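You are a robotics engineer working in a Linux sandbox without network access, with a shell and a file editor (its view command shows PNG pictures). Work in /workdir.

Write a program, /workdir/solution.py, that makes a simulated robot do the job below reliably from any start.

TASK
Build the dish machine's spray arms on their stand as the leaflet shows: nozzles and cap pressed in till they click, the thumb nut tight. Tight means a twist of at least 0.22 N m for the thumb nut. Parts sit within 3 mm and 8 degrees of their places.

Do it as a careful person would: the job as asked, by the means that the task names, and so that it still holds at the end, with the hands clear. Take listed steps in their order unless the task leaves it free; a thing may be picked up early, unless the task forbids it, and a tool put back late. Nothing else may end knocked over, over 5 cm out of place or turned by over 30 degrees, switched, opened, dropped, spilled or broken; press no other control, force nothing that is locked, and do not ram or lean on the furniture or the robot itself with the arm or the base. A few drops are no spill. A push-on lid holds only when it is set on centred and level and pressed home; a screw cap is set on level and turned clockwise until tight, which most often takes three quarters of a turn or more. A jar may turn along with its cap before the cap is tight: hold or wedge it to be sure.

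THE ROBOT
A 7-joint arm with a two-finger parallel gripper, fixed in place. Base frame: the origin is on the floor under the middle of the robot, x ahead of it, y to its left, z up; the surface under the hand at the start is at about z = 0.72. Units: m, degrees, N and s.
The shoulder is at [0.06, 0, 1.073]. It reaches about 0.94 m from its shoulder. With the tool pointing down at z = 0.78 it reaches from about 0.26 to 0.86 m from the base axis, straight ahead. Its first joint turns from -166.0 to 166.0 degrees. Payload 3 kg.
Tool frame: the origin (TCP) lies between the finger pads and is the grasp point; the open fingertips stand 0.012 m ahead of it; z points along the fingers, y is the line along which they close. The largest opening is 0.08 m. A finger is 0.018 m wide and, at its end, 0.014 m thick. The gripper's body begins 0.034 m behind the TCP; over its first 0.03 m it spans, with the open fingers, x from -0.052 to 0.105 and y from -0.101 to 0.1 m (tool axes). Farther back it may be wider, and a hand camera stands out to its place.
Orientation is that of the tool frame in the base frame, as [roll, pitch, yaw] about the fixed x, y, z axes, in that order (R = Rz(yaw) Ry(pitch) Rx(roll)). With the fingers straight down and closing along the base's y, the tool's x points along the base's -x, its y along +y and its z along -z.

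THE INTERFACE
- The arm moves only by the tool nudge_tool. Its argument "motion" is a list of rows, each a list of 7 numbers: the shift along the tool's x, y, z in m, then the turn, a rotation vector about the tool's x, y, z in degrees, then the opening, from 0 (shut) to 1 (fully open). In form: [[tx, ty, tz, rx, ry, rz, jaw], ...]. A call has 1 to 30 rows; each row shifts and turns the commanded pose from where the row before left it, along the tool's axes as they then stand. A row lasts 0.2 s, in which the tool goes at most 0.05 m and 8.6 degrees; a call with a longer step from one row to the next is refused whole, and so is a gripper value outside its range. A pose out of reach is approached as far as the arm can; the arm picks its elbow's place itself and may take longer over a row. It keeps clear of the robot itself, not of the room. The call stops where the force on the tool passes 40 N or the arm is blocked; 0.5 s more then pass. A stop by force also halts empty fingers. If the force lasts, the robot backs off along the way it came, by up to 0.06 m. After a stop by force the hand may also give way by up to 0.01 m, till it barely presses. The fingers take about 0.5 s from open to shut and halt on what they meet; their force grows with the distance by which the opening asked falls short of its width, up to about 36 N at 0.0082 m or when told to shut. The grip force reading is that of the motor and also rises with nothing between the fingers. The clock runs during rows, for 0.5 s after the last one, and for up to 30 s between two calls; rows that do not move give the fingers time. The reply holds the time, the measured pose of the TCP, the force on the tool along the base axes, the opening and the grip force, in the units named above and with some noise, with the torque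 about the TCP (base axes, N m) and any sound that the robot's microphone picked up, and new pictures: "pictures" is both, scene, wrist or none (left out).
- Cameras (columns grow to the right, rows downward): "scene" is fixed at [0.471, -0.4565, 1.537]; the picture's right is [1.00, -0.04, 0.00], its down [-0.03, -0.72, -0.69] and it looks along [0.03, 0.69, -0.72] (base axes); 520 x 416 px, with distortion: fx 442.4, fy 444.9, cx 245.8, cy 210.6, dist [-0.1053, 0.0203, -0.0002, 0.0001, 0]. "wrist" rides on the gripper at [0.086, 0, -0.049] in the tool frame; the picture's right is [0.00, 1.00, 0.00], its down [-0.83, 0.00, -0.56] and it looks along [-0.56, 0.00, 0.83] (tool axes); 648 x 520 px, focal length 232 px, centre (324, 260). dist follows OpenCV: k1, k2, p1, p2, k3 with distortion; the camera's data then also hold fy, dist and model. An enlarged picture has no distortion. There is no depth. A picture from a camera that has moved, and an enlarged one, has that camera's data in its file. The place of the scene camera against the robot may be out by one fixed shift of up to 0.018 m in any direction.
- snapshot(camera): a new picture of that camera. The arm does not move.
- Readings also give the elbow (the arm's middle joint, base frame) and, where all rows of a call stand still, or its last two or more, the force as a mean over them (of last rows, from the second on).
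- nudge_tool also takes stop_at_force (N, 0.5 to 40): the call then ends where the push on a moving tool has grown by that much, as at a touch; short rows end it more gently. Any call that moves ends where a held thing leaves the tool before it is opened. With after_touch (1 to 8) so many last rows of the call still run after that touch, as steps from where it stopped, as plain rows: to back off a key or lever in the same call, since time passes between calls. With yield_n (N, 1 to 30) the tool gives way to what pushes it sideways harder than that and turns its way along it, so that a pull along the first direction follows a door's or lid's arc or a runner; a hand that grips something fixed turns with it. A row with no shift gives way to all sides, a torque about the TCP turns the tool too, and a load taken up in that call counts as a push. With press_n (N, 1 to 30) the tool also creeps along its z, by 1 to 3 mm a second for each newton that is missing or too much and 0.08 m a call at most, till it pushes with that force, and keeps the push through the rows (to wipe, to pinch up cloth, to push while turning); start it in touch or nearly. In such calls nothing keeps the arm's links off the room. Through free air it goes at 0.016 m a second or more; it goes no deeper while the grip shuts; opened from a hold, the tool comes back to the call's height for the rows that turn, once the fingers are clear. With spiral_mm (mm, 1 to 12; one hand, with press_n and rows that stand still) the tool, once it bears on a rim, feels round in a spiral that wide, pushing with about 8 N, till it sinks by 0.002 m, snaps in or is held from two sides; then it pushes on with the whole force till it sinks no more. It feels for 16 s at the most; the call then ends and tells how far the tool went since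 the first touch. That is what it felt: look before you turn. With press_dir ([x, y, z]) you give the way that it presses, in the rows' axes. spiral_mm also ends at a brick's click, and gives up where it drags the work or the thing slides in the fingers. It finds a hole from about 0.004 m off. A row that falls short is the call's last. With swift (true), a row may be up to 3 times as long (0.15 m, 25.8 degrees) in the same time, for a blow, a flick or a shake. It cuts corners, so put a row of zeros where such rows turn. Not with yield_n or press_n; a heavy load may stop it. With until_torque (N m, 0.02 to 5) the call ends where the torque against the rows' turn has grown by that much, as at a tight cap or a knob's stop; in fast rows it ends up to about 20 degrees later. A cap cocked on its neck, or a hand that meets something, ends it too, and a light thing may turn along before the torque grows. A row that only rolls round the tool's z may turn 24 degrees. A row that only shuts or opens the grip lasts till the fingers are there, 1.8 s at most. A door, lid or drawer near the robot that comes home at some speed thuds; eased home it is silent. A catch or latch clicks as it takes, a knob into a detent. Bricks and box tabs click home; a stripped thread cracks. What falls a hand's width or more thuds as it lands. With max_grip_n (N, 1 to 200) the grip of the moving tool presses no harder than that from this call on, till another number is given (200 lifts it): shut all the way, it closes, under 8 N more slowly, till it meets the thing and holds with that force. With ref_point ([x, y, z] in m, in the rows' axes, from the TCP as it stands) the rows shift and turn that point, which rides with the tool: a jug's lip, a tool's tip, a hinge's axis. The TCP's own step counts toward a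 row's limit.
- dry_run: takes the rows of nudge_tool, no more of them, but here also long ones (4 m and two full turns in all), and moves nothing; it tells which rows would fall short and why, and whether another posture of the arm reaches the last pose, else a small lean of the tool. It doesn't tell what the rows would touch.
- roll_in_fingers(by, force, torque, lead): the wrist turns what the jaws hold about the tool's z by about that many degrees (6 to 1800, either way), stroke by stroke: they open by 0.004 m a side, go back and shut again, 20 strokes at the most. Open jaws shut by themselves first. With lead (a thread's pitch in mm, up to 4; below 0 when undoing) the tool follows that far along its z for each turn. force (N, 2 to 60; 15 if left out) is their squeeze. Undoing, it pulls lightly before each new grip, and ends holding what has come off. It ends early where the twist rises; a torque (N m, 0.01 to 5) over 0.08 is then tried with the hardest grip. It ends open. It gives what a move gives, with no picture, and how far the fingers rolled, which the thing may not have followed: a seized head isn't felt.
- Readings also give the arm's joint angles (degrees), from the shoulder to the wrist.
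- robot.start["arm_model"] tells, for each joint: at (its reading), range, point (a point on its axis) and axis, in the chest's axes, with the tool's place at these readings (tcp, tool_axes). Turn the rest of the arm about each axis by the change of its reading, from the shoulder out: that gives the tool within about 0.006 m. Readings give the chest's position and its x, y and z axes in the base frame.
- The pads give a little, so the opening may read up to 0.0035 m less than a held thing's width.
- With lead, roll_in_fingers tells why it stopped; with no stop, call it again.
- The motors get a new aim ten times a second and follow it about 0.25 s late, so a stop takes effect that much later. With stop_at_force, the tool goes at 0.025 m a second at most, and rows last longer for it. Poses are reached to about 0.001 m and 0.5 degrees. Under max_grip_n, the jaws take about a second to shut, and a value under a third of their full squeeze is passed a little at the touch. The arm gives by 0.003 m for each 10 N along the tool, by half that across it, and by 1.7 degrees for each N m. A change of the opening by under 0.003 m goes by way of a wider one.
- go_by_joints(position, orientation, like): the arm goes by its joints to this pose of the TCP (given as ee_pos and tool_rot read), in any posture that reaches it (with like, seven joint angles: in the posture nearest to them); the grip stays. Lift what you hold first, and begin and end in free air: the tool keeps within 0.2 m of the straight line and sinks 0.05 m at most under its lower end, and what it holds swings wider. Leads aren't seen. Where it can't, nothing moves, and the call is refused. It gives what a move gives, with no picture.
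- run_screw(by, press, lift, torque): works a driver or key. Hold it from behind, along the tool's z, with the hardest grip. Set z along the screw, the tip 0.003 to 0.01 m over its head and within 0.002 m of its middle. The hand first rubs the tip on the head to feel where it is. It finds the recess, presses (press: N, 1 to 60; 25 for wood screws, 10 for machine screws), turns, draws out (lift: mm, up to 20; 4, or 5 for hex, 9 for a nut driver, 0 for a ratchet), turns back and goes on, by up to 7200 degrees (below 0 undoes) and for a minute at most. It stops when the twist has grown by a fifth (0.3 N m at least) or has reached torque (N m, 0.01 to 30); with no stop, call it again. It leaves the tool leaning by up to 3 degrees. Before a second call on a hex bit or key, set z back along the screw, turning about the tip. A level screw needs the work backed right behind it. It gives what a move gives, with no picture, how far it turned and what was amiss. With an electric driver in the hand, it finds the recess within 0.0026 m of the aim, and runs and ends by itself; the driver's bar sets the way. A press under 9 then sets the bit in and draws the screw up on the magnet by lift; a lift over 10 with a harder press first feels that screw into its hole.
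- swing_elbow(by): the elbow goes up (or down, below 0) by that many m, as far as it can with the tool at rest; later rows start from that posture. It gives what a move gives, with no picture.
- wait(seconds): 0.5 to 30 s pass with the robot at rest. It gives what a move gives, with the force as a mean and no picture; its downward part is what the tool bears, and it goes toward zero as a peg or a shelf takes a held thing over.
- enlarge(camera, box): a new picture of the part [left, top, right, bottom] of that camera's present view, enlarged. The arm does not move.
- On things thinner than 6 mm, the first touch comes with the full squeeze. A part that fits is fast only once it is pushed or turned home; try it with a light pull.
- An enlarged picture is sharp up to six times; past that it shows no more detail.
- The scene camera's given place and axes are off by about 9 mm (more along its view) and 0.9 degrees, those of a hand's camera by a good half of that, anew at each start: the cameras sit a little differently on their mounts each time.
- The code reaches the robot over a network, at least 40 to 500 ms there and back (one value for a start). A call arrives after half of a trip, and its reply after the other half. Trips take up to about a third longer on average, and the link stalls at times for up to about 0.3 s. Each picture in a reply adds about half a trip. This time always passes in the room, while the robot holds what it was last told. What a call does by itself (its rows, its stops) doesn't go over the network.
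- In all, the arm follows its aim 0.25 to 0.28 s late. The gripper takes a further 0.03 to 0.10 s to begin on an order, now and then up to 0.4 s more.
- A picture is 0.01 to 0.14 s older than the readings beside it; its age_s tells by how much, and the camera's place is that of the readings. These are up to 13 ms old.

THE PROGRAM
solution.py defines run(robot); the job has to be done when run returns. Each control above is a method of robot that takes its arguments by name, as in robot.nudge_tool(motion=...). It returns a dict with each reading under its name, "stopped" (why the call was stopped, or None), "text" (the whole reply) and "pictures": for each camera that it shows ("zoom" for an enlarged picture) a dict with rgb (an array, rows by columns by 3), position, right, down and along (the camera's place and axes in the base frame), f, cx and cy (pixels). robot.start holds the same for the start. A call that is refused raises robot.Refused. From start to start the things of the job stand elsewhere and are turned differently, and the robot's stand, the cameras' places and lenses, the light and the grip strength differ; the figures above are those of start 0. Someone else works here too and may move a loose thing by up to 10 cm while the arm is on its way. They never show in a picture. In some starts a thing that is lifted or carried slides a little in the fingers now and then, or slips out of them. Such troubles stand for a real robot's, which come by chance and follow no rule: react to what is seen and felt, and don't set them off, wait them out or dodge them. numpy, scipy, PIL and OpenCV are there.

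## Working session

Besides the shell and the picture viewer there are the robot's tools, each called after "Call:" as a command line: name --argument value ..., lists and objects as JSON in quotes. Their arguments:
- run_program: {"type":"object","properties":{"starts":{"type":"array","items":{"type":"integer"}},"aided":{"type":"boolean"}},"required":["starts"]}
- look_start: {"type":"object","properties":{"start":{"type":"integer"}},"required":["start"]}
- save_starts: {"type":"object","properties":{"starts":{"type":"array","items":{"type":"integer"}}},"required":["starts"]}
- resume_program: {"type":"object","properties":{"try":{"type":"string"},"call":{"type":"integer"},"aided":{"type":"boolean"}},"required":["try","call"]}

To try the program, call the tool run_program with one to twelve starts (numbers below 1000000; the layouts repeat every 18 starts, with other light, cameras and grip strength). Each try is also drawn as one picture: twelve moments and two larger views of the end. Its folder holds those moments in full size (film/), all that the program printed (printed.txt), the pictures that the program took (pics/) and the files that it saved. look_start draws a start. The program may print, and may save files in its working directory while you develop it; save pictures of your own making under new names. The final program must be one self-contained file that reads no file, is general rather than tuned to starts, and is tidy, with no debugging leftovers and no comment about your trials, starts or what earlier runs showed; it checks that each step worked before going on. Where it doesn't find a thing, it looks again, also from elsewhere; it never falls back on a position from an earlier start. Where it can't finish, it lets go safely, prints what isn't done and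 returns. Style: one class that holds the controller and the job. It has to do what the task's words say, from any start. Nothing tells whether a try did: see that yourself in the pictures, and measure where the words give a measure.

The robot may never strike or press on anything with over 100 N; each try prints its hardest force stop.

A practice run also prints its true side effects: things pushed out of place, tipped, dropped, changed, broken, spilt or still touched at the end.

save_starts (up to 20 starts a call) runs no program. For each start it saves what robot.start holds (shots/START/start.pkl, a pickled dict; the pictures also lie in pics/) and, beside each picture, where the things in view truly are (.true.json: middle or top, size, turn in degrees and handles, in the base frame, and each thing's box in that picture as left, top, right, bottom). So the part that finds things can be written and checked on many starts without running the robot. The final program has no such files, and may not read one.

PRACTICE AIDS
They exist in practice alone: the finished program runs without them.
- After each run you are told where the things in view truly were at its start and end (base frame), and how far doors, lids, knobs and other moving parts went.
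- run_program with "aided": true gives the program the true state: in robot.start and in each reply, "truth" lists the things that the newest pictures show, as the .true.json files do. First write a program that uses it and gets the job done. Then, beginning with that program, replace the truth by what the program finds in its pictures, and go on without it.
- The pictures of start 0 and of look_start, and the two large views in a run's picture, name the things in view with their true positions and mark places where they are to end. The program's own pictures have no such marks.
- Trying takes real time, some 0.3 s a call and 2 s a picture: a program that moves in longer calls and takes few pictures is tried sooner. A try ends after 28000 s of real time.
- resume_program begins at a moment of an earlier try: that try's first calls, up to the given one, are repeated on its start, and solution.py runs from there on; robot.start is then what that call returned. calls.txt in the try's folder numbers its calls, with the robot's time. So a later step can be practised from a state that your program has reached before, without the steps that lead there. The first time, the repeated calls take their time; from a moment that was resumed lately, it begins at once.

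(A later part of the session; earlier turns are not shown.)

```bash
cd /workdir && cat src/20_vision.py src/40_plan.py
```

```text
    # ---- Pictures and model fitting ----

    @staticmethod
    def view(picture):
        """A picture with its camera's pose, its edge tensor and its colour classes."""
        given = shift(*np.asarray(picture["position"]) * 1000)
        axes = np.array([picture["right"], picture["down"], picture["along"]]).T
        given[:3, :3] = Rotation.from_matrix(axes).as_matrix()
        rgb = np.ascontiguousarray(picture["rgb"], np.uint8)
        f, centre = picture["f"], np.array([picture["cx"], picture["cy"]]) - 0.5
        if "dist" in picture:
            lens = np.array([[f, 0, centre[0]], [0, picture["fy"], centre[1]], [0, 0, 1]])
            plain = np.array([[f, 0, centre[0]], [0, f, centre[1]], [0, 0, 1]])
            rgb = cv2.undistort(rgb, lens, np.array(picture["dist"], float), None, plain)
        level = cv2.GaussianBlur(np.log(rgb.astype(np.float32) + 40), (0, 0), 0.8)
        gx, gy = (cv2.Scharr(level, cv2.CV_32F, *d, scale=1 / 32) for d in ((1, 0), (0, 1)))
        tensor = np.dstack([(a * b) @ np.full(3, 1 / 3, np.float32)
                            for a, b in ((gx, gx), (gx, gy), (gy, gy))])
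        tensor = np.int16(tensor * PACKING / np.sqrt(tensor[..., :1] + tensor[..., 2:] + 1e-12))
        hue, saturation, value = cv2.split(cv2.cvtColor(rgb, cv2.COLOR_RGB2HSV))
        vivid = (saturation > 90) & (value > 45)
        classes = {RED: vivid & ((hue < 8) | (hue > 168)) & (saturation > 120),
                   YELLOW: vivid & (hue >= 11) & (hue < 38),
                   GREEN: vivid & (hue >= 45) & (hue < 88),
                   BLUE: vivid & (hue >= 98) & (hue < 130) & (saturation > 150),
                   BROWN: (saturation > 55) & (value > 45) & (hue < 15)}
        colours = np.uint8(np.select(list(classes.values()), list(classes), PLAIN))
        return Record(rgb=rgb, f=f, centre=centre, given=given, tensor=tensor, colours=colours,
                      pose=given, size=np.array(rgb.shape[1::-1]), free=np.ones(rgb.shape[:2], bool))

    def picture(self, point=None, radius=None):
        """A picture of the hand camera, enlarged to a radius around a point if these are given."""
        if radius is None:
            view = self.view(self.robot.snapshot(camera="wrist")["pictures"]["wrist"])
        else:
            self.lens.pose = self.tool @ self.mount @ self.camera_fix
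            pixel, depth = self.project(self.lens, point)
            size = self.lens.size
            half = size * np.clip(self.lens.f * radius / depth / size[1], 1 / 12, 0.48)
            pixel = np.clip(pixel, half, size - half)
            box = np.r_[pixel - half, pixel + half].round(1).tolist()
            view = self.view(self.robot.enlarge(camera="wrist", box=box)["pictures"]["zoom"])
        view.given[:3, 3] = (self.tool @ self.mount)[:3, 3]
        view.pose = view.given @ self.camera_fix
        free = np.ones(view.free.shape, np.uint8)
        finger = (FINGER + (0, self.width / 2, 0)) * (1.1, 1, 1.1)
        for part in (finger, finger * (1, -1, 1), block((-18, 18), (-101, 101), (-60, -33), 200)):
            pixels = self.project(view, apply(self.tool, part))[0]
            cv2.fillConvexPoly(free, cv2.convexHull(np.int32(np.clip(pixels, -2e4, 2e4))), 0)
        view.free = free > 0
        return view

    def look(self, point, radius, away, side=None, floor=0):
        """Takes the camera to a distance from a point, if wished on one side (a heading) of it."""
        stances = grid(np.arange(0, 360, 15), [-30, -15, 0, 15, 30])
        sight = shift(*turn("y", -20)[:3, 2] * -away - CAMERA)
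        poses = np.array([shift(*point) @ pointing(*stance) @ sight for stance in stances])
        poses[:, 2, 3] = np.maximum(poses[:, 2, 3], floor)
        joints, cost = self.postures(poses)
        cost += self.seconds(self.joints, joints) + (stances[:, 1] / 15) ** 2
        if side is not None:
            cost += abs((stances[:, 0] - side + 180) % 360 - 180) / 8
        free = (k for k in np.argsort(cost) if cost[k] < np.inf and self.clearance(joints[k], 80, 25) >= 25)
        any(self.travel(poses[k], joints[k]) for k in islice(free, 3))
        return self.picture(point, radius)

    def hidden(self, points, eye, part):
        """Which of the points lie behind other things than a part, as seen from an eye."""
        steps = np.arange(2, min(norm(eye - points[0]), 250), 3)
        probes = points[:, None] + unit(eye - points)[:, None] * steps[:, None]
        return (self.gaps(probes.reshape(-1, 3), 1, ignore=(part,)).reshape(len(points), -1) < 0.1).any(1)

    def unhidden(self, view, points, thing=None):
        """A view less the spots where these points of a thing lie behind other things."""
        pixels, depths = self.project(view, points)
        free, seen = np.uint8(view.free), np.flatnonzero(self.lookup(view.free, pixels))
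        for k in seen[self.hidden(points[seen], view.pose[:3, 3], thing)] if len(seen) else ():
            cv2.circle(free, tuple(map(int, pixels[k])), int(1 + 1.8 * view.f / depths[k]), 0, -1)
        return Record(**{**vars(view), "free": free > 0})

    @staticmethod
    def project(view, points):
        """Pixels and depths of points."""
        local = (points - view.pose[:3, 3]) @ view.pose[:3, :3]
        depth = np.maximum(local[..., 2:], 1)
        return view.centre + view.f * local[..., :2] / depth, depth[..., 0]

    @staticmethod
    def ground(view, pixels, height):
        """The points at a height that pixels show."""
        rays = np.insert((pixels - view.centre) / view.f, 2, 1, -1) @ view.pose[:3, :3].T
        return view.pose[:3, 3] + rays * (height - view.pose[2, 3]) / np.minimum(rays[..., 2:], -0.05)

    def sharpest(self, views, point, count):
        """The views that show a point in the finest detail, each from a place of its own."""
        def detail(view):
            pixels, depth = self.project(view, point + grid([-10, 10], [-10, 10], [0]))
            return view.f / depth[0] * self.lookup(view.free, pixels).mean() ** 2

        kept = []
        for view in sorted(filter(detail, views), key=detail, reverse=True):
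            if all(norm(view.pose[:3, 3] - other.pose[:3, 3]) > 10 for other in kept):
                kept.append(view)
        return kept[:2] + [view for view in kept[2:count] if detail(view) > 0.5 * detail(kept[0])]

    def coverage(self, model, pose, views):
        """The share of a model that lies within at least one of the views."""
        points = apply(pose, model.points)
        return np.any([self.lookup(view.free, self.project(view, points)[0]) for view in views], 0).mean()

    @staticmethod
    def lookup(image, pixels):
        """An image's values at pixels, zero outside it."""
        u, v = np.moveaxis(np.rint(pixels).astype(int), -1, 0)
        inside = (u > 1) & (v > 1) & (u < image.shape[1] - 2) & (v < image.shape[0] - 2)
        return image[v * inside, u * inside] * inside

    @staticmethod
    def strength(tensor, nx, ny):
        """How surely an edge with this normal is there, from 0 to 1, by a packed edge tensor."""
        packed = np.moveaxis(tensor, -1, 0).astype(np.float32, order="C") / PACKING
        xx, xy, yy = packed * (packed[0] + packed[2])
        across = np.maximum(xx * nx * nx + 2 * xy * nx * ny + yy * ny * ny, 0)
        excess = np.maximum(np.sqrt(across) - 1.5 * np.sqrt(np.maximum(xx + yy - across, 0)) - 0.002, 0)
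        return excess / (excess + 0.012)

    @staticmethod
    def visible(model, eye, fineness):
        """Which of a model's edge samples show from a point in its frame."""
        away = eye - model.middle
        key = (*np.rint(unit(away) * fineness).astype(int), int(fineness * model.size / norm(away) / 2))
        if key not in model.outlines:
            rays = unit(eye - model.points)
            left, right = (model.left * rays).sum(1) > 0, (model.right * rays).sum(1) > 0
            index = np.flatnonzero((left ^ right) | (model.sharp & left & right))
            starts = model.points[index] + 0.15 * (model.left[index] + model.right[index])
            steps = np.geomspace(0.8, 0.6 * model.size, 14)
            probes = starts[:, None] + rays[index, None] * steps[:, None]
            gaps = distance(model.solids, probes.reshape(-1, 3)).reshape(len(index), -1)
            model.outlines[key] = index[gaps.min(1) > -0.1]
        return model.outlines[key]

    def edges(self, model, pose, view, most=600):
        """A model's visible edge samples: points, their pixels, normals in the picture, depths."""
        eye = view.pose[:3, 3] - pose[:3, 3]
        spin = heading(eye @ pose[:3, :3])
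        pose = pose @ turn("z", spin - spin % model.period if model.period else spin)
        index = self.visible(model, eye @ pose[:3, :3], 40 if most > 100 else 8)
        if len(index) > most:
            index = index[np.linspace(0, len(index) - 1, most).astype(int)]
        points = apply(pose, model.points[index])
        pixels, depth = self.project(view, points)
        ahead = self.project(view, points + 0.1 * model.tangents[index] @ pose[:3, :3].T)[0]
        return points, pixels, unit(ahead - pixels)[:, ::-1] * (1, -1), depth

    def match(self, model, pose, view, reach):
        """For each edge sample in sight, the best edge of the picture within reach (mm) of it."""
        points, pixels, normals, depth = self.edges(model, pose, view)
        seen = self.lookup(view.free, pixels)
        if seen.sum() < 8:
            return None
        points, pixels, normals, depth = points[seen], pixels[seen], normals[seen], depth[seen]
        scale = view.f / depth
        span = np.maximum(reach * scale, 1.3)
        half = int(min(span.max(), 60)) + 2
        steps = np.arange(-half, half + 1)
        spots = (pixels[:, None] + normals[:, None] * steps[:, None]).astype(np.float32)
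        tensor = cv2.remap(view.tensor, spots, None, cv2.INTER_LINEAR)
        s = self.strength(tensor, normals[:, :1], normals[:, 1:])
        before, here, after = s[:, :-2], s[:, 1:-1], s[:, 2:]
        offset = steps[1:-1] + np.clip((after - before) / (4 * here - 2 * (before + after) + 1e-6), -0.5, 0.5)
        worth = here * (here >= before) * (here > after) * np.exp(-(offset / span[:, None]) ** 2)
        best = np.arange(len(points)), worth.argmax(1)
        slope = np.c_[normals, -(normals * (pixels - view.centre)).sum(1) / view.f] @ view.pose[:3, :3].T
        return Record(points=points, slope=slope, gap=offset[best] / scale, worth=worth[best],
                      scale=scale, span=span / scale)

    def fit(self, model, pose, views, reaches=REACHES, prior=None):
        """Moves a model onto the pictures' edges; returns its score and pose.

        prior is (pose, axes, spreads): how far, in these axes, it may shift and turn from that pose.
        """
        home, axes, spreads = prior or (pose, np.eye(3), (6, 6, 6, 20, 20, 20))
        spring = np.kron(np.eye(2), axes.T) / np.array(spreads, float)[:, None]
        for reach in reaches:
            found = [m for m in (self.match(model, pose, view, reach) for view in views) if m]
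            if not found:
                return 0.0, pose
            points, slope, gap, worth, scale, span = (
                np.concatenate([vars(m)[name] for m in found]) for name in vars(found[0]))
            middle = apply(pose, model.middle)
            rows = np.c_[slope, np.radians(np.cross(points - middle, slope))]
            drift = np.r_[middle - apply(home, model.middle), to_vector(pose @ inv(home))[3:]]
            step = np.zeros(6)
            for _ in range(4):
                weight = worth / (1 + ((gap - rows @ step) / (0.4 * span)) ** 2) / (0.1 + 2 / scale ** 2)
                step = np.linalg.solve(rows.T * weight @ rows + spring.T @ spring,
                                       rows.T * weight @ gap - spring.T @ spring @ drift)
            pose = shift(*middle) @ to_pose(step) @ shift(*-middle) @ pose
        return self.score(model, pose, views), pose

    def score(self, model, pose, views):
        """How well the pictures bear a model out at a pose, by edges and colour, from 0 to 1."""
        total = count = 0
        for view in views:
            found = self.match(model, pose, view, 0.5)
            if found:
                pixels = self.project(view, apply(pose, model.body))[0]
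                seen = self.lookup(view.free, pixels)
                share = np.mean(self.lookup(view.colours, pixels[seen]) == model.colour) if seen.any() else 1
                total += found.worth.sum() * min(1, share / (0.6 if model.colour == PLAIN else 0.25))
                count += len(found.worth)
        return total / max(count, 40)

    def edge_images(self, view):
        """How surely an edge is at each pixel, for eight directions."""
        return [np.uint8(self.strength(view.tensor, *np.float32((np.cos(a), np.sin(a)))) * 255)
                for a in np.arange(8) * np.pi / 8]

    def edge_maps(self, view, radius):
        """The strongest edges within radius pixels of each pixel; the maps last used are kept."""
        entry = next((e for e in self.maps if e.tensor is view.tensor and e.radius == radius), None)
        if not entry:
            disc = cv2.getStructuringElement(cv2.MORPH_ELLIPSE, (2 * radius + 1,) * 2)
            entry = Record(tensor=view.tensor, radius=radius, maps=np.array(
                [cv2.GaussianBlur(cv2.dilate(m, disc), (0, 0), radius / 2 + 1e-3) for m in self.edge_images(view)]))
        self.maps = [entry] + [e for e in self.maps if e is not entry][:11]
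        return entry.maps

    def scan(self, model, pose, offsets, views, tolerance):
        """The edge score of a model at a pose shifted by each of the offsets."""
        total, count = np.zeros(len(offsets)), np.zeros(len(offsets))
        middle = offsets.mean(0)
        pose, offsets = shift(*middle) @ pose, offsets - middle
        for view in views:
            points, _, normals, depth = self.edges(model, pose, view, 64)
            maps = self.edge_maps(view, int(np.ceil(1.5 ** np.rint(
                np.log(tolerance * view.f / max(depth.mean(), 60)) / np.log(1.5)) - 0.6)))
            way = np.rint(np.arctan2(normals[:, 1], normals[:, 0]) * 8 / np.pi).astype(int) % 8
            a = np.float32((points - view.pose[:3, 3]) @ view.pose[:3, :3]).T[:, None, :]
            b = np.float32(offsets @ view.pose[:3, :3]).T[:, :, None]
            zoom = np.float32(view.f) / np.maximum(a[2] + b[2], 1)
            u, v = (((a[i] + b[i]) * zoom + np.float32(view.centre[i] + 0.5)).astype(np.int32) for i in (0, 1))
            inside = (u >= 0) & (v >= 0) & (u < view.size[0]) & (v < view.size[1])
            flat = (v * int(view.size[0]) + u) * inside
            inside &= view.free.ravel()[flat]
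            total += (maps.ravel()[flat + way * view.free.size] * inside).sum(1)
            count += inside.sum(1)
        return total / 255 / np.maximum(count, 55)

    # ---- Planning holds ----

    def cheapest(self, options, judge):
        """The cheapest option whose tool pose the arm reaches; judge tells an option's further risk."""
        options = [option for option in options if option.pose[2, 2] < -0.4]
        if not options:
            return None
        for option, joints, strain in zip(options, *self.postures(np.array([o.pose for o in options]))):
            option.joints = joints
            option.risk = strain + sum(max(25 - apart(bad, option.pose), 0) for bad in self.mishaps)
            option.cost += option.risk + self.seconds(self.joints, joints) / 2
        best = Record(cost=np.inf)
        for option in sorted(options, key=lambda o: o.cost):
            if option.cost < best.cost - 0.5:
                risk = judge(option)
                option.risk, option.cost = option.risk + risk, option.cost + risk
                best = min(best, option, key=lambda o: o.cost)
        return best if best.cost < np.inf else None

    @staticmethod
    def spins(part):
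        """The turns about its axis that leave a part as it is."""
        return [turn("z", a) for a in range(0, 360, part.model.period or 15)]

    def picking(self, part, pose, onward, cramped=False):
        """The best way to take a part at a pose; onward plans what is to follow with a grip.

        A cramped part may be held off the pads' middle, and be turned a little by the shutting fingers.
        """
        followers = {}

        def judge(option):
            width, across = option.grip.width, option.pose[:3, 1]
            option.back = unit(UP - across * across[2])
            if self.clearance(option.joints, width, 1, part) < 0.7:
                return np.inf
            costs = {}
            for opening in (width + 14, width + 9, width + 5):
                if self.clearance(option.joints, opening, 1, part) >= 0.7:
                    gap = self.clearance(option.joints, opening, 7, part, np.outer([6, 18, 34, HOVER], option.back))
                    costs[opening] = 40 / gap + 40 / (opening - width) - 8.5 if gap > 1 else np.inf
                    if gap > 6:
                        break
            if min(costs.values(), default=np.inf) == np.inf:
                return np.inf
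            option.opening = min(costs, key=costs.get)
            if id(option.grip) not in followers:
                followers[id(option.grip)] = onward(option.grip)
            option.onward = followers[id(option.grip)]
            hover = shift(*HOVER * option.back) @ option.pose
            if not option.onward or all(s.cut_off or s.rise < 100 for s in self.stations(hover, option.joints)):
                return np.inf
            hidden = self.hidden(apply(pose, part.model.body[:20]), apply(hover, CAMERA), part).mean()
            return costs[option.opening] + option.onward.risk + 10 * hidden

        holds = [Record(width=hold.width, cost=hold.cost, pose=hold.pose @ shift(x))
                 for hold in GRIPS[part.kind] for x in ((-4.5, 0, 4.5) if cramped else (0,))]
        middle = shift(*apply(pose, part.model.middle))
        skews = (-20, 0, 20) if cramped and abs(pose[2, 2]) < 0.5 else (0,)
        turned = [(abs(skew), middle @ turn("z", skew) @ inv(middle) @ pose @ spin)
                  for skew, spin in product(skews, self.spins(part))]
        options = (Record(part=part, rest=pose, grip=hold, cost=hold.cost + cost, pose=at @ hold.pose)
                   for hold, (cost, at) in product(holds, turned))
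        return self.cheapest([option for option in options if abs(option.pose[2, 1]) < 0.5
                              and apply(option.pose, PALM)[:, 2].min() > TABLE + 2], judge)

    def seat(self, step):
        return self.thing(step.base).pose @ step.seat

    def placing(self, step, part, grip, slack=0.0):
        """The best way to bring a part to its seat with a grip, and how high above it to let go."""
        seat = self.seat(step)

        def judge(option):
            def gap(*lifts):
                return self.clearance(option.joints, grip.width + 8, 7, part, np.outer(lifts, UP))

            option.lift, spare = step.drop + slack, gap(step.drop + slack) - 1
            while spare > 0.2 and option.lift > 0:
                option.lift = max(option.lift - spare, 0)
                spare = gap(option.lift) - 1
            room = gap(*option.lift + np.array([6, 20, 40])) if spare > -0.1 else 0
            if room < 2:
                return np.inf
            eye = apply(option.pose, CAMERA) + (step.depth + 15) * UP
            hidden = self.hidden(apply(seat, grid([-8, 8], [-8, 8], [step.depth + 1])), eye, part).mean()
            return 40 / room - 5.7 + 20 * hidden + option.lift / 5

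        return self.cheapest([Record(spin=spin, cost=0.0, pose=seat @ spin @ grip.pose)
                              for spin in self.spins(part)], judge)

    def laying(self, step, part, grip, usable):
        """The best way to lay a part on the rack or the mat; usable notes the poses from which it can be fitted."""
        model = part.model

        def lying(spot, attitude):
            pose = attitude @ shift(*-model.middle)
            return shift(*spot - UP * apply(pose, model.points)[:, 2].min()) @ pose

        def judge(option):
            if (self.clearance(option.joints, grip.width + 8, 1, part) < 0.7
                    or self.clearance(option.joints, grip.width + 8, 7, part, np.outer([8, 25], UP)) < 6):
                return np.inf
            key = option.rest.tobytes()
            if key not in usable:
                usable[key] = self.picking(part, option.rest, lambda other: self.placing(step, part, other))
            return 0 if usable[key] else DETOUR

        side, steepest = 100 if part.kind == "hub" else 90, 110 if model.high[2] > 2 * model.high[0] else 100
        options, cornerwise = [], turn("z", -45 * (abs(grip.pose[0, 1]) > 0.5))
        for board in (self.thing("rack"), self.thing("mat")):
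            spots = apply(board.pose, grid([-52, 0, 52], [-26, 26], [board.model.high[2]]))
            spot = min(spots, key=lambda place: self.crowding(place, part, 10))
            for yaw, tilt, spin in grid(range(0, 360, 30), [0, side, steepest, 180], [0, 180]):
                held, rest = (lying(spot, turn("z", yaw) @ turn("y", a) @ cornerwise)
                              for a in (tilt, side if tilt % 180 else tilt))
                pose = shift(0, 0, 0.5) @ held @ turn("z", spin) @ grip.pose
                options.append(Record(rest=rest, pose=pose, cost=tilt / 10))
        return self.cheapest(options, judge)

    def crowding(self, spot, part, scale):
        """How closely, on a scale, the things that could be in the hand's way stand round a part's spot."""
        return sum((scale + norm((apply(t.pose, t.model.points) - spot)[:, :2], axis=1).min()) ** -2
                   for t in self.things if t.kind not in ("rack", "mat") and t is not part)

    def pushing(self, part):
        """The best way to push a part into the open with the shut fingers."""
        def judge(option):
            option.backs = 6 * UP - np.outer([0, 15, 30, HOVER], option.pose[:3, 2])
            shifts = np.r_[option.backs, np.outer(np.linspace(0, 1, 5), option.way), option.backs + option.way]
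            gap = self.clearance(option.joints, 0, 7, part, shifts)
            return 20 / gap - 2.8 if gap > 1 else np.inf

        points, middle = apply(part.pose, part.model.points), apply(part.pose, part.model.middle)
        snugness, options = self.gaps(points, 0, ignore=(part,)).min(), []
        for bearing in range(0, 360, 20):
            top = shift(*middle[:2], points[norm((points - middle)[:, :2], axis=1) < 20, 2].max()) @ turn("z", bearing)
            way = 40 * top[:3, 0]
            gain = np.log(self.crowding(middle, part, 80) / self.crowding(middle + way, part, 80))
            swept = np.concatenate([points + way * k / 8 + UP for k in range(1, 9)])
            if gain > 0.05 and self.gaps(swept, 1, ignore=(part,)).min() > snugness - 2:
                options += [Record(pose=pose, way=way, cost=cost - 30 * gain) for pose, cost in self.behind(part, top)]
        return self.cheapest(options, judge)

    def behind(self, part, top):
        """Free poses of the shut fingers behind a part, as seen in a frame on its top, and their costs."""
        stances = grid(range(0, 360, 15), range(-45, 61, 15), range(-20, 21, 10), [-7, 0, 7], [4, 7, 11])
        yaws, tilts, rolls, sides, depths = stances.T
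        costs = 10 * abs(np.sin(np.radians(2 * yaws))) + abs(tilts) / 5 + abs(rolls) / 3 + abs(sides) - depths
        axes = Rotation.from_euler("ZYX", np.c_[yaws, -tilts, 180 + rolls], degrees=True).as_matrix()
        fingers, outline = np.r_[FINGER, FINGER * (1, -1, 1)], apply(inv(top) @ part.pose, part.model.points)
        x, y, z = (axes @ fingers.T).transpose(1, 2, 0)
        low = z < z.min(0) + depths + 2
        places = np.c_[outline[abs(outline[:, 1]) < 20, 0].min() - 3 - np.where(low, x, -99).max(0),
                       sides - (y * low).sum(0) / low.sum(0), -depths - z.min(0)]
        axes, places, free = top[:3, :3] @ axes, apply(top, places), np.argsort(costs)
        for first in range(0, 47, 5):
            probes = np.r_[PALM, fingers][first::47] @ axes[free].transpose(0, 2, 1) + places[free, None]
            free = free[self.gaps(probes.reshape(-1, 3), 2, ignore=(part,)).reshape(probes.shape[:2]).min(1) > 1]
        return [(np.r_[np.c_[axes[k], places[k]], [[0, 0, 0, 1]]], costs[k]) for k in free[:150]]

    def plan(self, step, parts, aside=False):
        """The best way to take one of the parts: to its seat, or else (or if asked) to a better place."""
        plans = []
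        for cramped, onward in product((False, True), (self.placing, partial(self.laying, usable={}))[aside:]):
            plans += filter(None, (self.picking(p, p.pose, partial(onward, step, p), cramped) for p in parts))
            if any(plan.onward.risk < DETOUR for plan in plans):
                break
        return min(plans, key=lambda plan: plan.cost, default=None)

    def hardship(self, part, steps=()):
        """How hard a loose part is to take once these steps are done."""
        things = self.things
        self.things = [t for t in things if t.fitted or t is part or all(t.kind != s.kind for s in steps)]
        for step in steps:
            self.add(step.kind, self.seat(step))
        plan = self.picking(part, part.pose, lambda grip: Record(risk=0.0))
        self.things = things
        return plan.cost if plan else np.inf
```

```bash
cd /workdir && cat src/30_find.py; cat dev/x10.py; cat dev/x3.py; cat dev/build.py
```

```text
    # ---- Finding things ----

    def plan_view(self, view, image, frame, half, step):
        """An image of a view as seen square on a frame's xy plane, with the points that it shows."""
        x, y = np.meshgrid(*(np.arange(-h, h + step / 2, step) for h in half))
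        points = apply(frame, np.dstack([x, y, 0 * x]))
        return cv2.remap(image, np.float32(self.project(view, points)[0]), None, cv2.INTER_LINEAR), points

    def find_board(self, kind, views):
        """The score and pose of the rack or the mat, from the patch of its colour that fits its size best."""
        model, found = SHAPES[kind], []
        for view in views:
            mask, points = self.plan_view(view, np.uint8((view.colours == model.colour) & view.free),
                                          shift(300, 0, TABLE + model.high[2]), (700, 1000), 3)
            mask = cv2.morphologyEx(mask, cv2.MORPH_CLOSE, np.ones((21, 21), np.uint8))
            for contour in cv2.findContours(mask, cv2.RETR_EXTERNAL, cv2.CHAIN_APPROX_SIMPLE)[0]:
                if cv2.contourArea(contour) * 9 > model.high[0] * model.high[1]:
                    middle, sides, yaw = cv2.minAreaRect(np.float32(points[contour[:, 0, 1], contour[:, 0, 0], :2]))
                    misfit = norm(np.sort(sides)[::-1] / 2 / model.high[:2] - 1)
                    yaw += 90 * (sides[0] < sides[1])
                    found.append((1 - 2 * misfit, shift(*middle, TABLE) @ turn("z", yaw)))
        return max(found, key=lambda f: f[0], default=(0.0, None))

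    def on_table(self, points):
        """Which of the points lie over the part of the table that the work takes up."""
        return norm((points[:, None] - self.lookouts)[..., :2], axis=2).min(1) < 400

    def find_long(self, kind, views, rises=(0,)):
        """The score and pose of a long thing, sought along straight edges whose ends are raised by so much."""
        model, leaning = SHAPES[kind], kind == "leaflet"
        bar = model.solids[0]
        length, width = bar.outline.max(0)
        top = 5 if leaning else bar.z[1]
        ends = self.lines(views, TABLE + top + np.array(rises)) - top * UP
        spans = norm(ends[:, 1] - ends[:, 0], axis=1)
        untried, found = (0.4 * length < spans) & (spans < 2.1 * length), []
        while untried.any():
            k = np.argmax(spans * untried)
            along = ends[k, 1] - ends[k, 0]
            line = shift(*ends[k].mean(0)) @ turn("z", heading(along)) @ turn("y", angle(along, UP) - 90)
            if leaning and line[:2, 1] @ line[:2, 3] < 0:
                line = line @ turn("z", 180)
            untried[untried] = (abs(apply(inv(line), ends[untried])) > (1.5 * length, 3, 3)).any((1, 2))
            play = length - spans[k] / 2 + 12
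            sides = np.add.outer([-width, width], [-3, 0, 3]).ravel()
            offsets = grid(np.arange(-play, play, 3), sides, [0, 6]) @ line[:3, :3].T
            scores = self.scan(model, line, offsets, views, 2.5)
            found.append((scores.max(), shift(*offsets[scores.argmax()]) @ line))
        spreads = (8, 8, 4, 8, 8, 5) if "arm" in kind else (8, 8, 0.3, 0.1, 0.1, 5)
        fits = []
        for _, pose in sorted(found, key=lambda f: -f[0])[:5]:
            home = pose if "arm" in kind else shift(0, 0, TABLE - pose[2, 3]) @ pose
            score, pose = self.fit(model, pose, views, WIDE_REACHES, (home, np.eye(3), spreads))
            fits.append((score * min(1, self.coverage(model, pose, views) / 0.7), pose))
        return max(fits, key=lambda f: f[0], default=(0.0, None))

    def lines(self, views, heights):
        """The ends of straight edges that no known thing explains; two views must agree where heights vary."""
        ends, masks = [], []
        for view in views:
            found = cv2.createLineSegmentDetector().detect(np.ascontiguousarray(view.rgb[..., 0]))[0]
            pixels = np.zeros((1, 2, 2)) if found is None else found.reshape(-1, 2, 2)
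            ends.append(self.ground(view, pixels, grid(heights, heights)[:, None, :, None]).reshape(-1, 2, 3))
            unknown = self.unexplained(view)
            masks.append(cv2.polylines(0 * unknown, np.int32(pixels + 0.5), False, 1, 5) * unknown)
        points = np.linspace(*np.vstack(ends).transpose(1, 0, 2), 11)
        seen = sum(self.lookup(mask, self.project(view, points)[0]).mean(0) > 0.6 for view, mask in zip(views, masks))
        return np.vstack(ends)[(seen > (len(heights) > 1)) & self.on_table(points[5])]

    def rack_holes(self, view, rack):
        """The rack's open holes in a view: where they are on the rack, and their pixels."""
        model = SHAPES["rack"]
        offsets = grid(range(-24, 25, 3), range(-24, 25, 3), [0])
        turned = [rack @ turn("z", a) for a in (-6, -3, 0, 3, 6)]
        scores = np.array([self.scan(model, pose, offsets, [view], 3.5) for pose in turned])
        i, j = np.unravel_index(scores.argmax(), scores.shape)
        pose = self.fit(model, shift(*offsets[j]) @ turned[i], [view], WIDE_REACHES)[1]
        rows = []
        for hole in RACK_HOLES:
            patch, points = self.plan_view(view, view.rgb[..., 1] * view.free, pose @ shift(*hole), (10, 10), 0.25)
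            rim = norm(points - apply(pose, hole), axis=2) > 8.5
            dark = np.clip((0.88 - patch / max(np.median(patch[rim]), 1)) / 0.2, 0, 1)
            if dark[rim].mean() < 0.01 and 55 < dark.sum() / 16 < 150:
                rows.append(np.r_[hole, self.project(view, np.tensordot(dark, points, 2) / dark.sum())[0]])
        return np.reshape(rows, (-1, 5))

    def calibrate(self, sights, rack, views):
        """Finds how the hand camera sits on its mount from sights of the rack; tells whether it could."""
        sights = [(view, self.rack_holes(view, rack.pose)) for view in sights]
        sights = [(view, holes) for view, holes in sights if len(holes) >= 5]

        def misses(x):
            pose, rows = rack.pose @ to_pose(np.r_[x[6:9], 0, 0, x[9]]), [x[:3] / 30, x[3:6] / 3, x[8:9] * 3]
            for view, holes in sights:
                view.pose = view.given @ to_pose(x[:6])
                rows.append((self.project(view, apply(pose, holes[:, :3]))[0] - holes[:, 3:]).ravel())
            return np.concatenate(rows)

        best = least_squares(misses, np.zeros(10), loss="soft_l1", f_scale=0.4)
        good = len(sights) >= 3 and np.percentile(abs(best.fun), 80) < 1.0
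        if good:
            self.camera_fix = to_pose(best.x[:6])
            rack.pose = rack.pose @ to_pose(np.r_[best.x[6:8], 0, 0, 0, best.x[9]])
        for view in views:
            view.pose = view.given @ self.camera_fix
        return good

    def unexplained(self, view):
        """The mask of a view less the known things; of those that may bear parts, only the edges."""
        mask = np.uint8(view.free)
        for thing in self.things:
            if thing.kind in ("rack", "mat", "stand", "wash arm", "rinse arm"):
                _, pixels, _, depths = self.edges(thing.model, thing.pose, view, 2000)
                for pixel, depth in zip(np.clip(pixels, -99, 999), np.maximum(depths, 60)):
                    cv2.circle(mask, tuple(map(int, pixel)), int(2 + 2 * view.f / depth), 0, -1)
            elif thing is not self.held:
                pixels, depths = self.project(view, apply(thing.pose, thing.model.points))
                if (depths > 10).sum() > 2:
                    hull = cv2.convexHull(np.int32(pixels[depths > 10]))
                    cv2.polylines(cv2.fillConvexPoly(mask, hull, 0), [hull], True, 0, 5)
        return mask

    def novelties(self, views, height):
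        """Spots at a height where the views show a small closed outline that no known thing explains."""
        spots, maps = [], []
        for view in views:
            unknown = self.unexplained(view)
            scale = view.f / norm(self.ground(view, view.size / 2, TABLE) - view.pose[:3, 3])
            window = np.ones((int(14 * scale) * 2 + 1,) * 2, np.uint8)
            ways = [cv2.dilate(cv2.blur(edges * unknown, (3, 3)), window) for edges in self.edge_images(view)]
            closed = np.sort(ways, 0)[:4].mean(0) / 255
            worth = cv2.GaussianBlur(closed, (0, 0), 4 * scale) - 0.5 * cv2.blur(closed, (int(130 * scale),) * 2)
            peaks = (worth == cv2.dilate(worth, window)) & (worth > 0.25)
            spots.append(self.ground(view, np.argwhere(peaks)[:, ::-1], TABLE + height))
            maps.append(worth * view.free)
        spots, kept = np.concatenate(spots), []
        pixels = [self.project(view, spots)[0] for view in views]
        worth = (sum(map(self.lookup, maps, pixels))
                 / (sum(map(self.lookup, [view.free for view in views], pixels)) + 0.7))
        spots = spots[np.argsort(-worth)]
        for spot in spots[self.on_table(spots)]:
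            if all(norm(spot - other) > 14 for other in kept):
                kept.append(spot)
        return kept

    def support(self, points):
        """The height of the table or board under points."""
        heights = np.full(len(points), TABLE)
        for thing in self.things:
            if thing.kind in ("mat", "rack", "stand"):
                top = thing.model.solids[0].z[-1]
                local = apply(inv(thing.pose), points) * (1, 1, 0) + (0, 0, top - 2)
                over = (abs(local) < thing.model.high).all(1)
                over[over] = distance(thing.model.solids, local[over]) < -1.4
                heights[over] = TABLE + top
        return heights

    def attitudes(self, kind, fallen):
        """The ways in which a part may rest, each with the leaning ways that an edge under it allows."""
        model = SHAPES[kind]
        spins = [turn("z", a) for a in range(0, model.period or 1, 15)]
        downhill = heading(self.thing("mat").pose[:3, 0]) + np.arange(0, 360, 45)
        leans = [turn("z", a) @ turn("y", tilt) @ turn("z", -a) for a, tilt in grid(downhill, [11, 17, 24])]
        if kind in NOZZLES or kind == "cap":
            fallen, leans = True, []
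        ways = [(spin, [lean @ spin for lean in leans]) for spin in spins]
        if fallen:
            ways += [(spin @ turn("x", 180), []) for spin in spins if kind not in REVERSIBLE]
            sides = grid(range(0, 360, 20), *(([82, 100, 120], [0, 45]) if kind == "hub" else ([90], [0])))
            ways += [(turn("z", yaw) @ turn("y", tilt) @ turn("z", spin), []) for yaw, tilt, spin in sides]
        return ways

    def identify(self, spot, kinds, views, fallen):
        """Scores, kinds and poses of parts that may explain what the views show at a spot."""
        corner = np.r_[spot[:2] - 100, 0]
        floor = self.support(corner + grid(range(201), range(201), [0])).reshape(201, 201)
        widened = cv2.dilate(floor, np.ones((9, 9), np.uint8))

        def resting(model, attitude, places, heights):
            points = apply(attitude, model.points - model.middle)
            points = points[points[:, 2] < points[:, 2].min() + 12][::4]
            cells = np.rint(places[:, None, :2] + points[:, :2] - corner[:2]).astype(int)
            return np.c_[places[:, :2], (heights[cells[..., 0], cells[..., 1]] - points[:, 2]).max(1)]

        found, around = [], spot + grid(range(-16, 17, 2), range(-16, 17, 2), [0])
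        colours = [self.lookup(view.colours, self.project(view, around)[0]) for view in views]
        for kind in kinds:
            model = SHAPES[kind]
            if not any(np.mean(seen == model.colour) > 0.04 for seen in colours):
                continue
            places = around if model.size < 40 else spot + grid(range(-30, 31, 3), range(-30, 31, 3), [0])
            for level, leaning in self.attitudes(kind, fallen):
                flat = resting(model, level, places, widened)
                for attitude in [level] + leaning * bool(np.ptp(flat[:, 2]) > 1):
                    middles = resting(model, attitude, places, floor)
                    middles = middles[(middles[:, 2] < flat[:, 2] - 1) | (attitude is level)]
                    if len(middles):
                        pose = attitude @ shift(*-model.middle)
                        scores = self.scan(model, pose, middles, views, 1.2 if model.size < 40 else 1.6)
                        found.append((scores.max(), kind, shift(*middles[scores.argmax()]) @ pose))
        return self.refined(found, views, LOOSE)

    def identify_freely(self, spot, kind, views):
        """Scores, kinds and poses of a part near a spot, whatever it rests on and however it is turned."""
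        model, found, views = SHAPES[kind], [], self.sharpest(views, spot, 2)
        across = np.linspace(-0.42, 0.42, 17) * model.size
        middles = spot + grid(across, across, range(-8, 9, 4))
        for tilt in range(0, 91 if kind in REVERSIBLE else 181, 18):
            yaws = np.linspace(0, 360, int(1 + 19 * np.sin(np.radians(tilt))), endpoint=False)
            for yaw, spin in grid(yaws, range(0, model.period or 1, 30)):
                pose = turn("z", yaw) @ turn("y", tilt) @ turn("z", spin) @ shift(*-model.middle)
                scores = self.scan(model, pose, middles, views, model.size / 30)
                found.append((scores.max(), kind, shift(*middles[scores.argmax()]) @ pose))
        return self.refined(found, views, (4, 4, 4, 12, 12, 12))

    def tipped(self, kind, pose, views):
        """Scores and poses of a spray arm near a pose, where it may be tipped either way about its length."""
        model = SHAPES[kind]
        starts = [pose @ shift(*model.middle) @ turn("x", a) @ shift(*-model.middle) for a in (0, -14, 14, -32, 32)]
        return [self.fit(model, start, views, WIDE_REACHES * 2, (start, np.eye(3), LOOSE)) for start in starts]

    def refined(self, found, views, spreads):
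        """The best of some rough finds, fitted to the views."""
        fits = []
        for rough, kind, pose in sorted(found, key=lambda f: -f[0]):
            if rough > 0.3 and len(fits) < 8 and sum(f[1] == kind for f in fits) < 4:
                reaches = (SHAPES[kind].size / 18,) * 2 + REACHES
                score, pose = self.fit(SHAPES[kind], pose, views, reaches, (pose, np.eye(3), spreads))
                fits.append((score * self.coverage(SHAPES[kind], pose, views) ** 2, kind, pose))
        return fits

    def confirmed(self, kind, pose, views):
        """Whether views from two places each show a thing at a pose."""
        return sum(self.score(SHAPES[kind], pose, [view]) > 0.45 for view in self.sharpest(views, pose[:3, 3], 3)) > 1

    def credible(self, score, kind, pose, views, fallen):
        """Whether a find stands up: two views must show a doubtful one, or the plain outline of a ring on edge."""
        lying = abs(pose[2, 2]) < 0.7
        clear = score > (0.56 if fallen or lying else 0.42) and not (lying and SHAPES[kind].size > 40)
        return clear or (score > 0.4 and self.confirmed(kind, pose, views))

    def discover(self, views, fallen=False):
        """Looks in the views for the small parts whose places are not known."""
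        for height in (16, 72, 19):
            missing = SMALL_PARTS - Counter(thing.kind for thing in self.things)
            kinds = [kind for kind in missing if SHAPES[kind].high[2] > height - 10]
            found, misses = [], 0
            for spot in self.novelties(views, height) if kinds else ():
                if misses < 14 and not any(f[0] > 0.45 and self.covers(*f[1:], spot[None], 6) for f in found):
                    patch = spot + grid(range(-30, 31, 3), range(-30, 31, 3), [0])
                    patch[:, 2] = self.support(patch) + height - 6
                    near = [self.unhidden(view, patch) for view in self.sharpest(views, spot, 3)]
                    fits = [f for f in self.identify(spot, kinds, near, fallen) if self.credible(*f, near, fallen)]
                    misses = 0 if any(f[0] > 0.45 for f in fits) else misses + 1
                    found += fits
            for score, kind, pose in sorted(found, key=lambda f: -f[0]):
                if missing[kind] and self.vacant(kind, pose):
                    self.add(kind, self.rested(kind, pose), score)
                    missing[kind] -= 1

    def rummage(self, kind, wide, views):
        """Looks for a part that may lie on other things; two views must show it, and something must bear it."""
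        model = SHAPES[kind]
        if kind in SMALL_PARTS:
            fits = [fit for height in (25, 45, 65) for spot in self.novelties(views, height)[:4]
                    for fit in self.identify_freely(spot, kind, views)]
        else:
            rough = [self.find_long(kind, wide, rises) for rises in ([0], range(0, 97, 12))]
            fits = [fit for score, pose in rough if score > SEEN for fit in self.tipped(kind, pose, views)]
        for score, *_, pose in sorted((f for f in fits if f[0] > 0.42), key=lambda f: -f[0]):
            borne = abs(self.gaps(apply(pose, model.points), 5).min()) < 4
            if borne and self.vacant(kind, pose) and self.confirmed(kind, pose, views):
                self.add(kind, self.rested(kind, pose), score)
                return

    @staticmethod
    def covers(kind, pose, points, margin):
        """Whether a thing, grown by a margin, takes in a good share of these points."""
        solids = [s for s in SHAPES[kind].solids if kind not in SMALL_PARTS or not s.hollow]
        return (distance(solids, apply(inv(pose), points)) < margin).mean() > 0.1

    def vacant(self, kind, pose, part=None):
        """Whether no known thing, but for a part, is in the way of one of this kind at a pose."""
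        body = apply(pose, SHAPES[kind].body)
        return not any(self.covers(t.kind, t.pose, body, -1) for t in self.things if t is not part)

    def rested(self, kind, pose):
        """A part's measured pose, set on the table or board that bears it, and level if it is nearly so."""
        model = SHAPES[kind]
        middle = apply(pose, model.middle)
        if kind in REVERSIBLE and pose[2, 2] < 0:
            pose = pose @ turn("x", 180)
        points = apply(pose, model.points)
        if (points[:, 2] - self.support(points)).min() > 3:
            return pose
        downhill, tilt = turn("z", heading(pose[:3, 2])), angle(pose[:3, 2], UP)
        spin = heading((inv(downhill @ turn("y", tilt)) @ pose)[:3, 0]) if model.period else 0
        even = np.ptp(self.support(points)) == 0
        if abs((tilt + 45) % 90 - 45) < (9 if model.size < 40 else 5 if kind in SMALL_PARTS else 12 * even):
            tilt = 90 * round(tilt / 90)
        elif kind not in SMALL_PARTS:
            return pose
        pose = shift(*middle) @ downhill @ turn("y", tilt) @ turn("z", spin) @ shift(*-model.middle)
        points = apply(pose, model.points)
        return shift(0, 0, np.clip((self.support(points) - points[:, 2]).max(), -3, 3)) @ pose

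    def refit(self, thing, views, spreads, reaches=REACHES, detail=None):
        """Measures a thing, or a detail of it, near its known pose; tells whether the views show it there."""
        model = detail or thing.model
        views = [self.unhidden(view, self.edges(model, thing.pose, view)[0], thing) for view in views]
        score, pose = self.fit(model, thing.pose, views, reaches, (thing.pose, np.eye(3), spreads))
        thing.score = score
        if score > SEEN:
            thing.pose = pose
        return score > SEEN

    def examine(self, part, view):
        """Measures a loose part in a close view, whichever way it lies; tells whether it is there."""
        if part.kind in SMALL_PARTS:
            fits = self.identify(apply(part.pose, part.model.middle), [part.kind], [view], True)
            fits.append(self.fit(part.model, part.pose, [view], REACHES, (part.pose, np.eye(3), LOOSE)))
        else:
            fits = self.tipped(part.kind, part.pose, [view])
        for *_, pose in sorted(fits, key=lambda f: -f[0]):
            if self.vacant(part.kind, pose, part):
                part.pose = self.rested(part.kind, pose)
                break
        level = abs((angle(part.pose[:3, 2], UP) + 45) % 90 - 45) < 0.1
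        self.refit(part, [view], (3, 3, 0.02, 0.02, 0.02, 10) if level else (3, 3, 0.2, 4, 4, 10))
        part.pose = self.rested(part.kind, part.pose)
        return part.score > 0.47

    def seek(self, kind, views):
        """The pose of a large thing; more pictures, from elsewhere, join the views until it shows."""
        find = self.find_board if kind in ("rack", "mat") else self.find_long
        bearings = [20, -90, 90, -45, 0, 45]
        while True:
            score, pose = find(kind, views)
            if score > SEEN + 0.025 * len(bearings):
                return pose
            if not bearings:
                raise RuntimeError(f"the {kind} is nowhere to be seen")
            views.append(self.look(apply(turn("z", bearings.pop()), [520, 0, TABLE]), None, 440, floor=HIGH))

    def survey(self):
        """Looks over the table, calibrates the hand camera and finds the things; tells whether it could."""
        del self.things[1:]
        wide = [self.view(self.robot.start["pictures"]["scene"]), self.picture()]
        mat, rack = (self.seek(kind, wide)[:3, 3] for kind in ("mat", "rack"))
        row = shift(*(mat + rack) / 2) @ turn("z", heading(rack - mat))
        wide, close, sights = [], [], []
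        self.lookouts = apply(row, grid([-420, -140, 140, 420], [0], [0]))
        for point in self.lookouts:
            wide.append(self.look(point, None, 440, heading(-row[:3, 1] * (row[:2, 1] @ row[:2, 3])), HIGH))
            close += [self.picture(point + across * row[:3, 1], 185) for across in (-115, 115)]
            if norm(point - rack) < 500:
                sights.append(self.picture(rack, 175))
        rack = self.add("rack", self.seek("rack", wide))
        sides = heading(self.tool[:3, 0]) + np.array([90, 160, 80]) * np.sign(self.joints[6] + 45.01)
        sights.append(self.look(rack.pose[:3, 3], 185, 400, sides[0], HIGH))
        self.calibrate(sights, rack, wide + close + sights)
        for kind in ("leaflet", "stand"):
            self.add(kind, self.seek(kind, wide))
        sights += [self.look(rack.pose[:3, 3], 145, 215, side) for side in sides[1:]]
        views = wide + close + sights
        if not self.calibrate(sights, rack, views):
            return False
        for kind in ("mat", "wash arm", "rinse arm"):
            self.add(kind, self.seek(kind, wide))
        for thing in self.things[2:]:
            self.refit(thing, views, LOOSE if thing.kind in GRIPS else LEVEL, WIDE_REACHES)
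            if thing.kind in GRIPS:
                thing.pose = self.rested(thing.kind, thing.pose)
        self.discover(views)
        return True

    def loose(self, kind):
        return [thing for thing in self.things if thing.kind == kind and not thing.fitted]

    def lose(self, part):
        """Forgets where a part is, but for the spot where a search for it should begin."""
        self.things = [thing for thing in self.things if thing is not part]
        self.last_seen = np.r_[part.pose[:2, 3], TABLE]
        self.held = None

    def search(self, kind, count=1):
        """Looks for so many parts of a kind: where one was lost, over the table, round the stand, from elsewhere."""
        points = [self.last_seen, *sorted(self.lookouts, key=lambda point: norm(point - self.last_seen))]
        stand = self.thing("stand").pose
        far = [(point, 340, heading(-point) + side) for side, point in product((0, -55, 55), points)]
        corners = grid([-120, 120], [-45, 45], [0])
        near = [(apply(stand, corner), 230, heading(corner[1] * stand[:3, 1])) for corner in corners]
        for point, away, bearing in far[:len(points)] + near + far[len(points):]:
            if len(self.loose(kind)) >= count:
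                return
            wide, close = [], []
            for side in (-40, 40):
                wide.append(self.look(point, None, away, bearing + side))
                close += [self.picture(point + k * away * self.tool[:3, 1], 0.47 * away) for k in (-0.26, 0.26)]
            for thing in [part for small in SMALL_PARTS for part in self.loose(small)]:
                if self.coverage(thing.model, thing.pose, close) == 1:
                    if self.refit(thing, self.sharpest(close, thing.pose[:3, 3], 2), LOOSE):
                        thing.pose = self.rested(thing.kind, thing.pose)
                    else:
                        self.lose(thing)
            self.discover(wide + close, True)
            if len(self.loose(kind)) < count:
                self.rummage(kind, wide, wide + close)

CASES = {126.8: ('033_start138', 1, (559, 152)), 384.5: ('033_start113', 8, (596, -38)), 173.7: ('035_start112', 1, (315, 712)), 178.3: ('035_start121', 1, (478, 287)), 905.8: ('035_start109', 12, (91, 538)), 1087.3: ('035_start107', 11, (535, 587)), 710.1: ('035_start110', 13, (136, 445)), 164.5: ('035_start111', 1, (261, 570))}
def run(robot):
    import traceback
    d, k, was = CASES[min(CASES, key=lambda t: abs(t - robot.start['time_s']))]
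    b = resumed(robot, d, k); b.aim = b.tool; kind = LEAFLET[k].kind; b.opening = b.width
    b.lose(min(b.loose(kind), key=lambda t: norm(t.pose[:2, 3] - was))); b.last_seen = np.r_[b.tool[:2, 3], TABLE]
    try: b.do(LEAFLET[k]); print('done')
    except RuntimeError as e: print(e)
    except Exception: print(traceback.format_exc())
def run(robot):
    import traceback
    robot=Rec(robot); b=Dbg(robot)
    try:
        b.run(); b.log('END', sum(t.fitted for t in b.things), 'fitted', __import__('resource').getrusage(0).ru_maxrss // 1024, 'MB')
    except Exception: print('# CRASH', traceback.format_exc(),file=robot._l,flush=True); raise
import glob,sys
src=''.join(open(f).read() for f in sorted(glob.glob('/workdir/src/*.py')))
if __name__=='__main__':
    open('/workdir/solution.py','w').write(src+''.join('\n'+open(f).read() for f in sys.argv[1:]))
```

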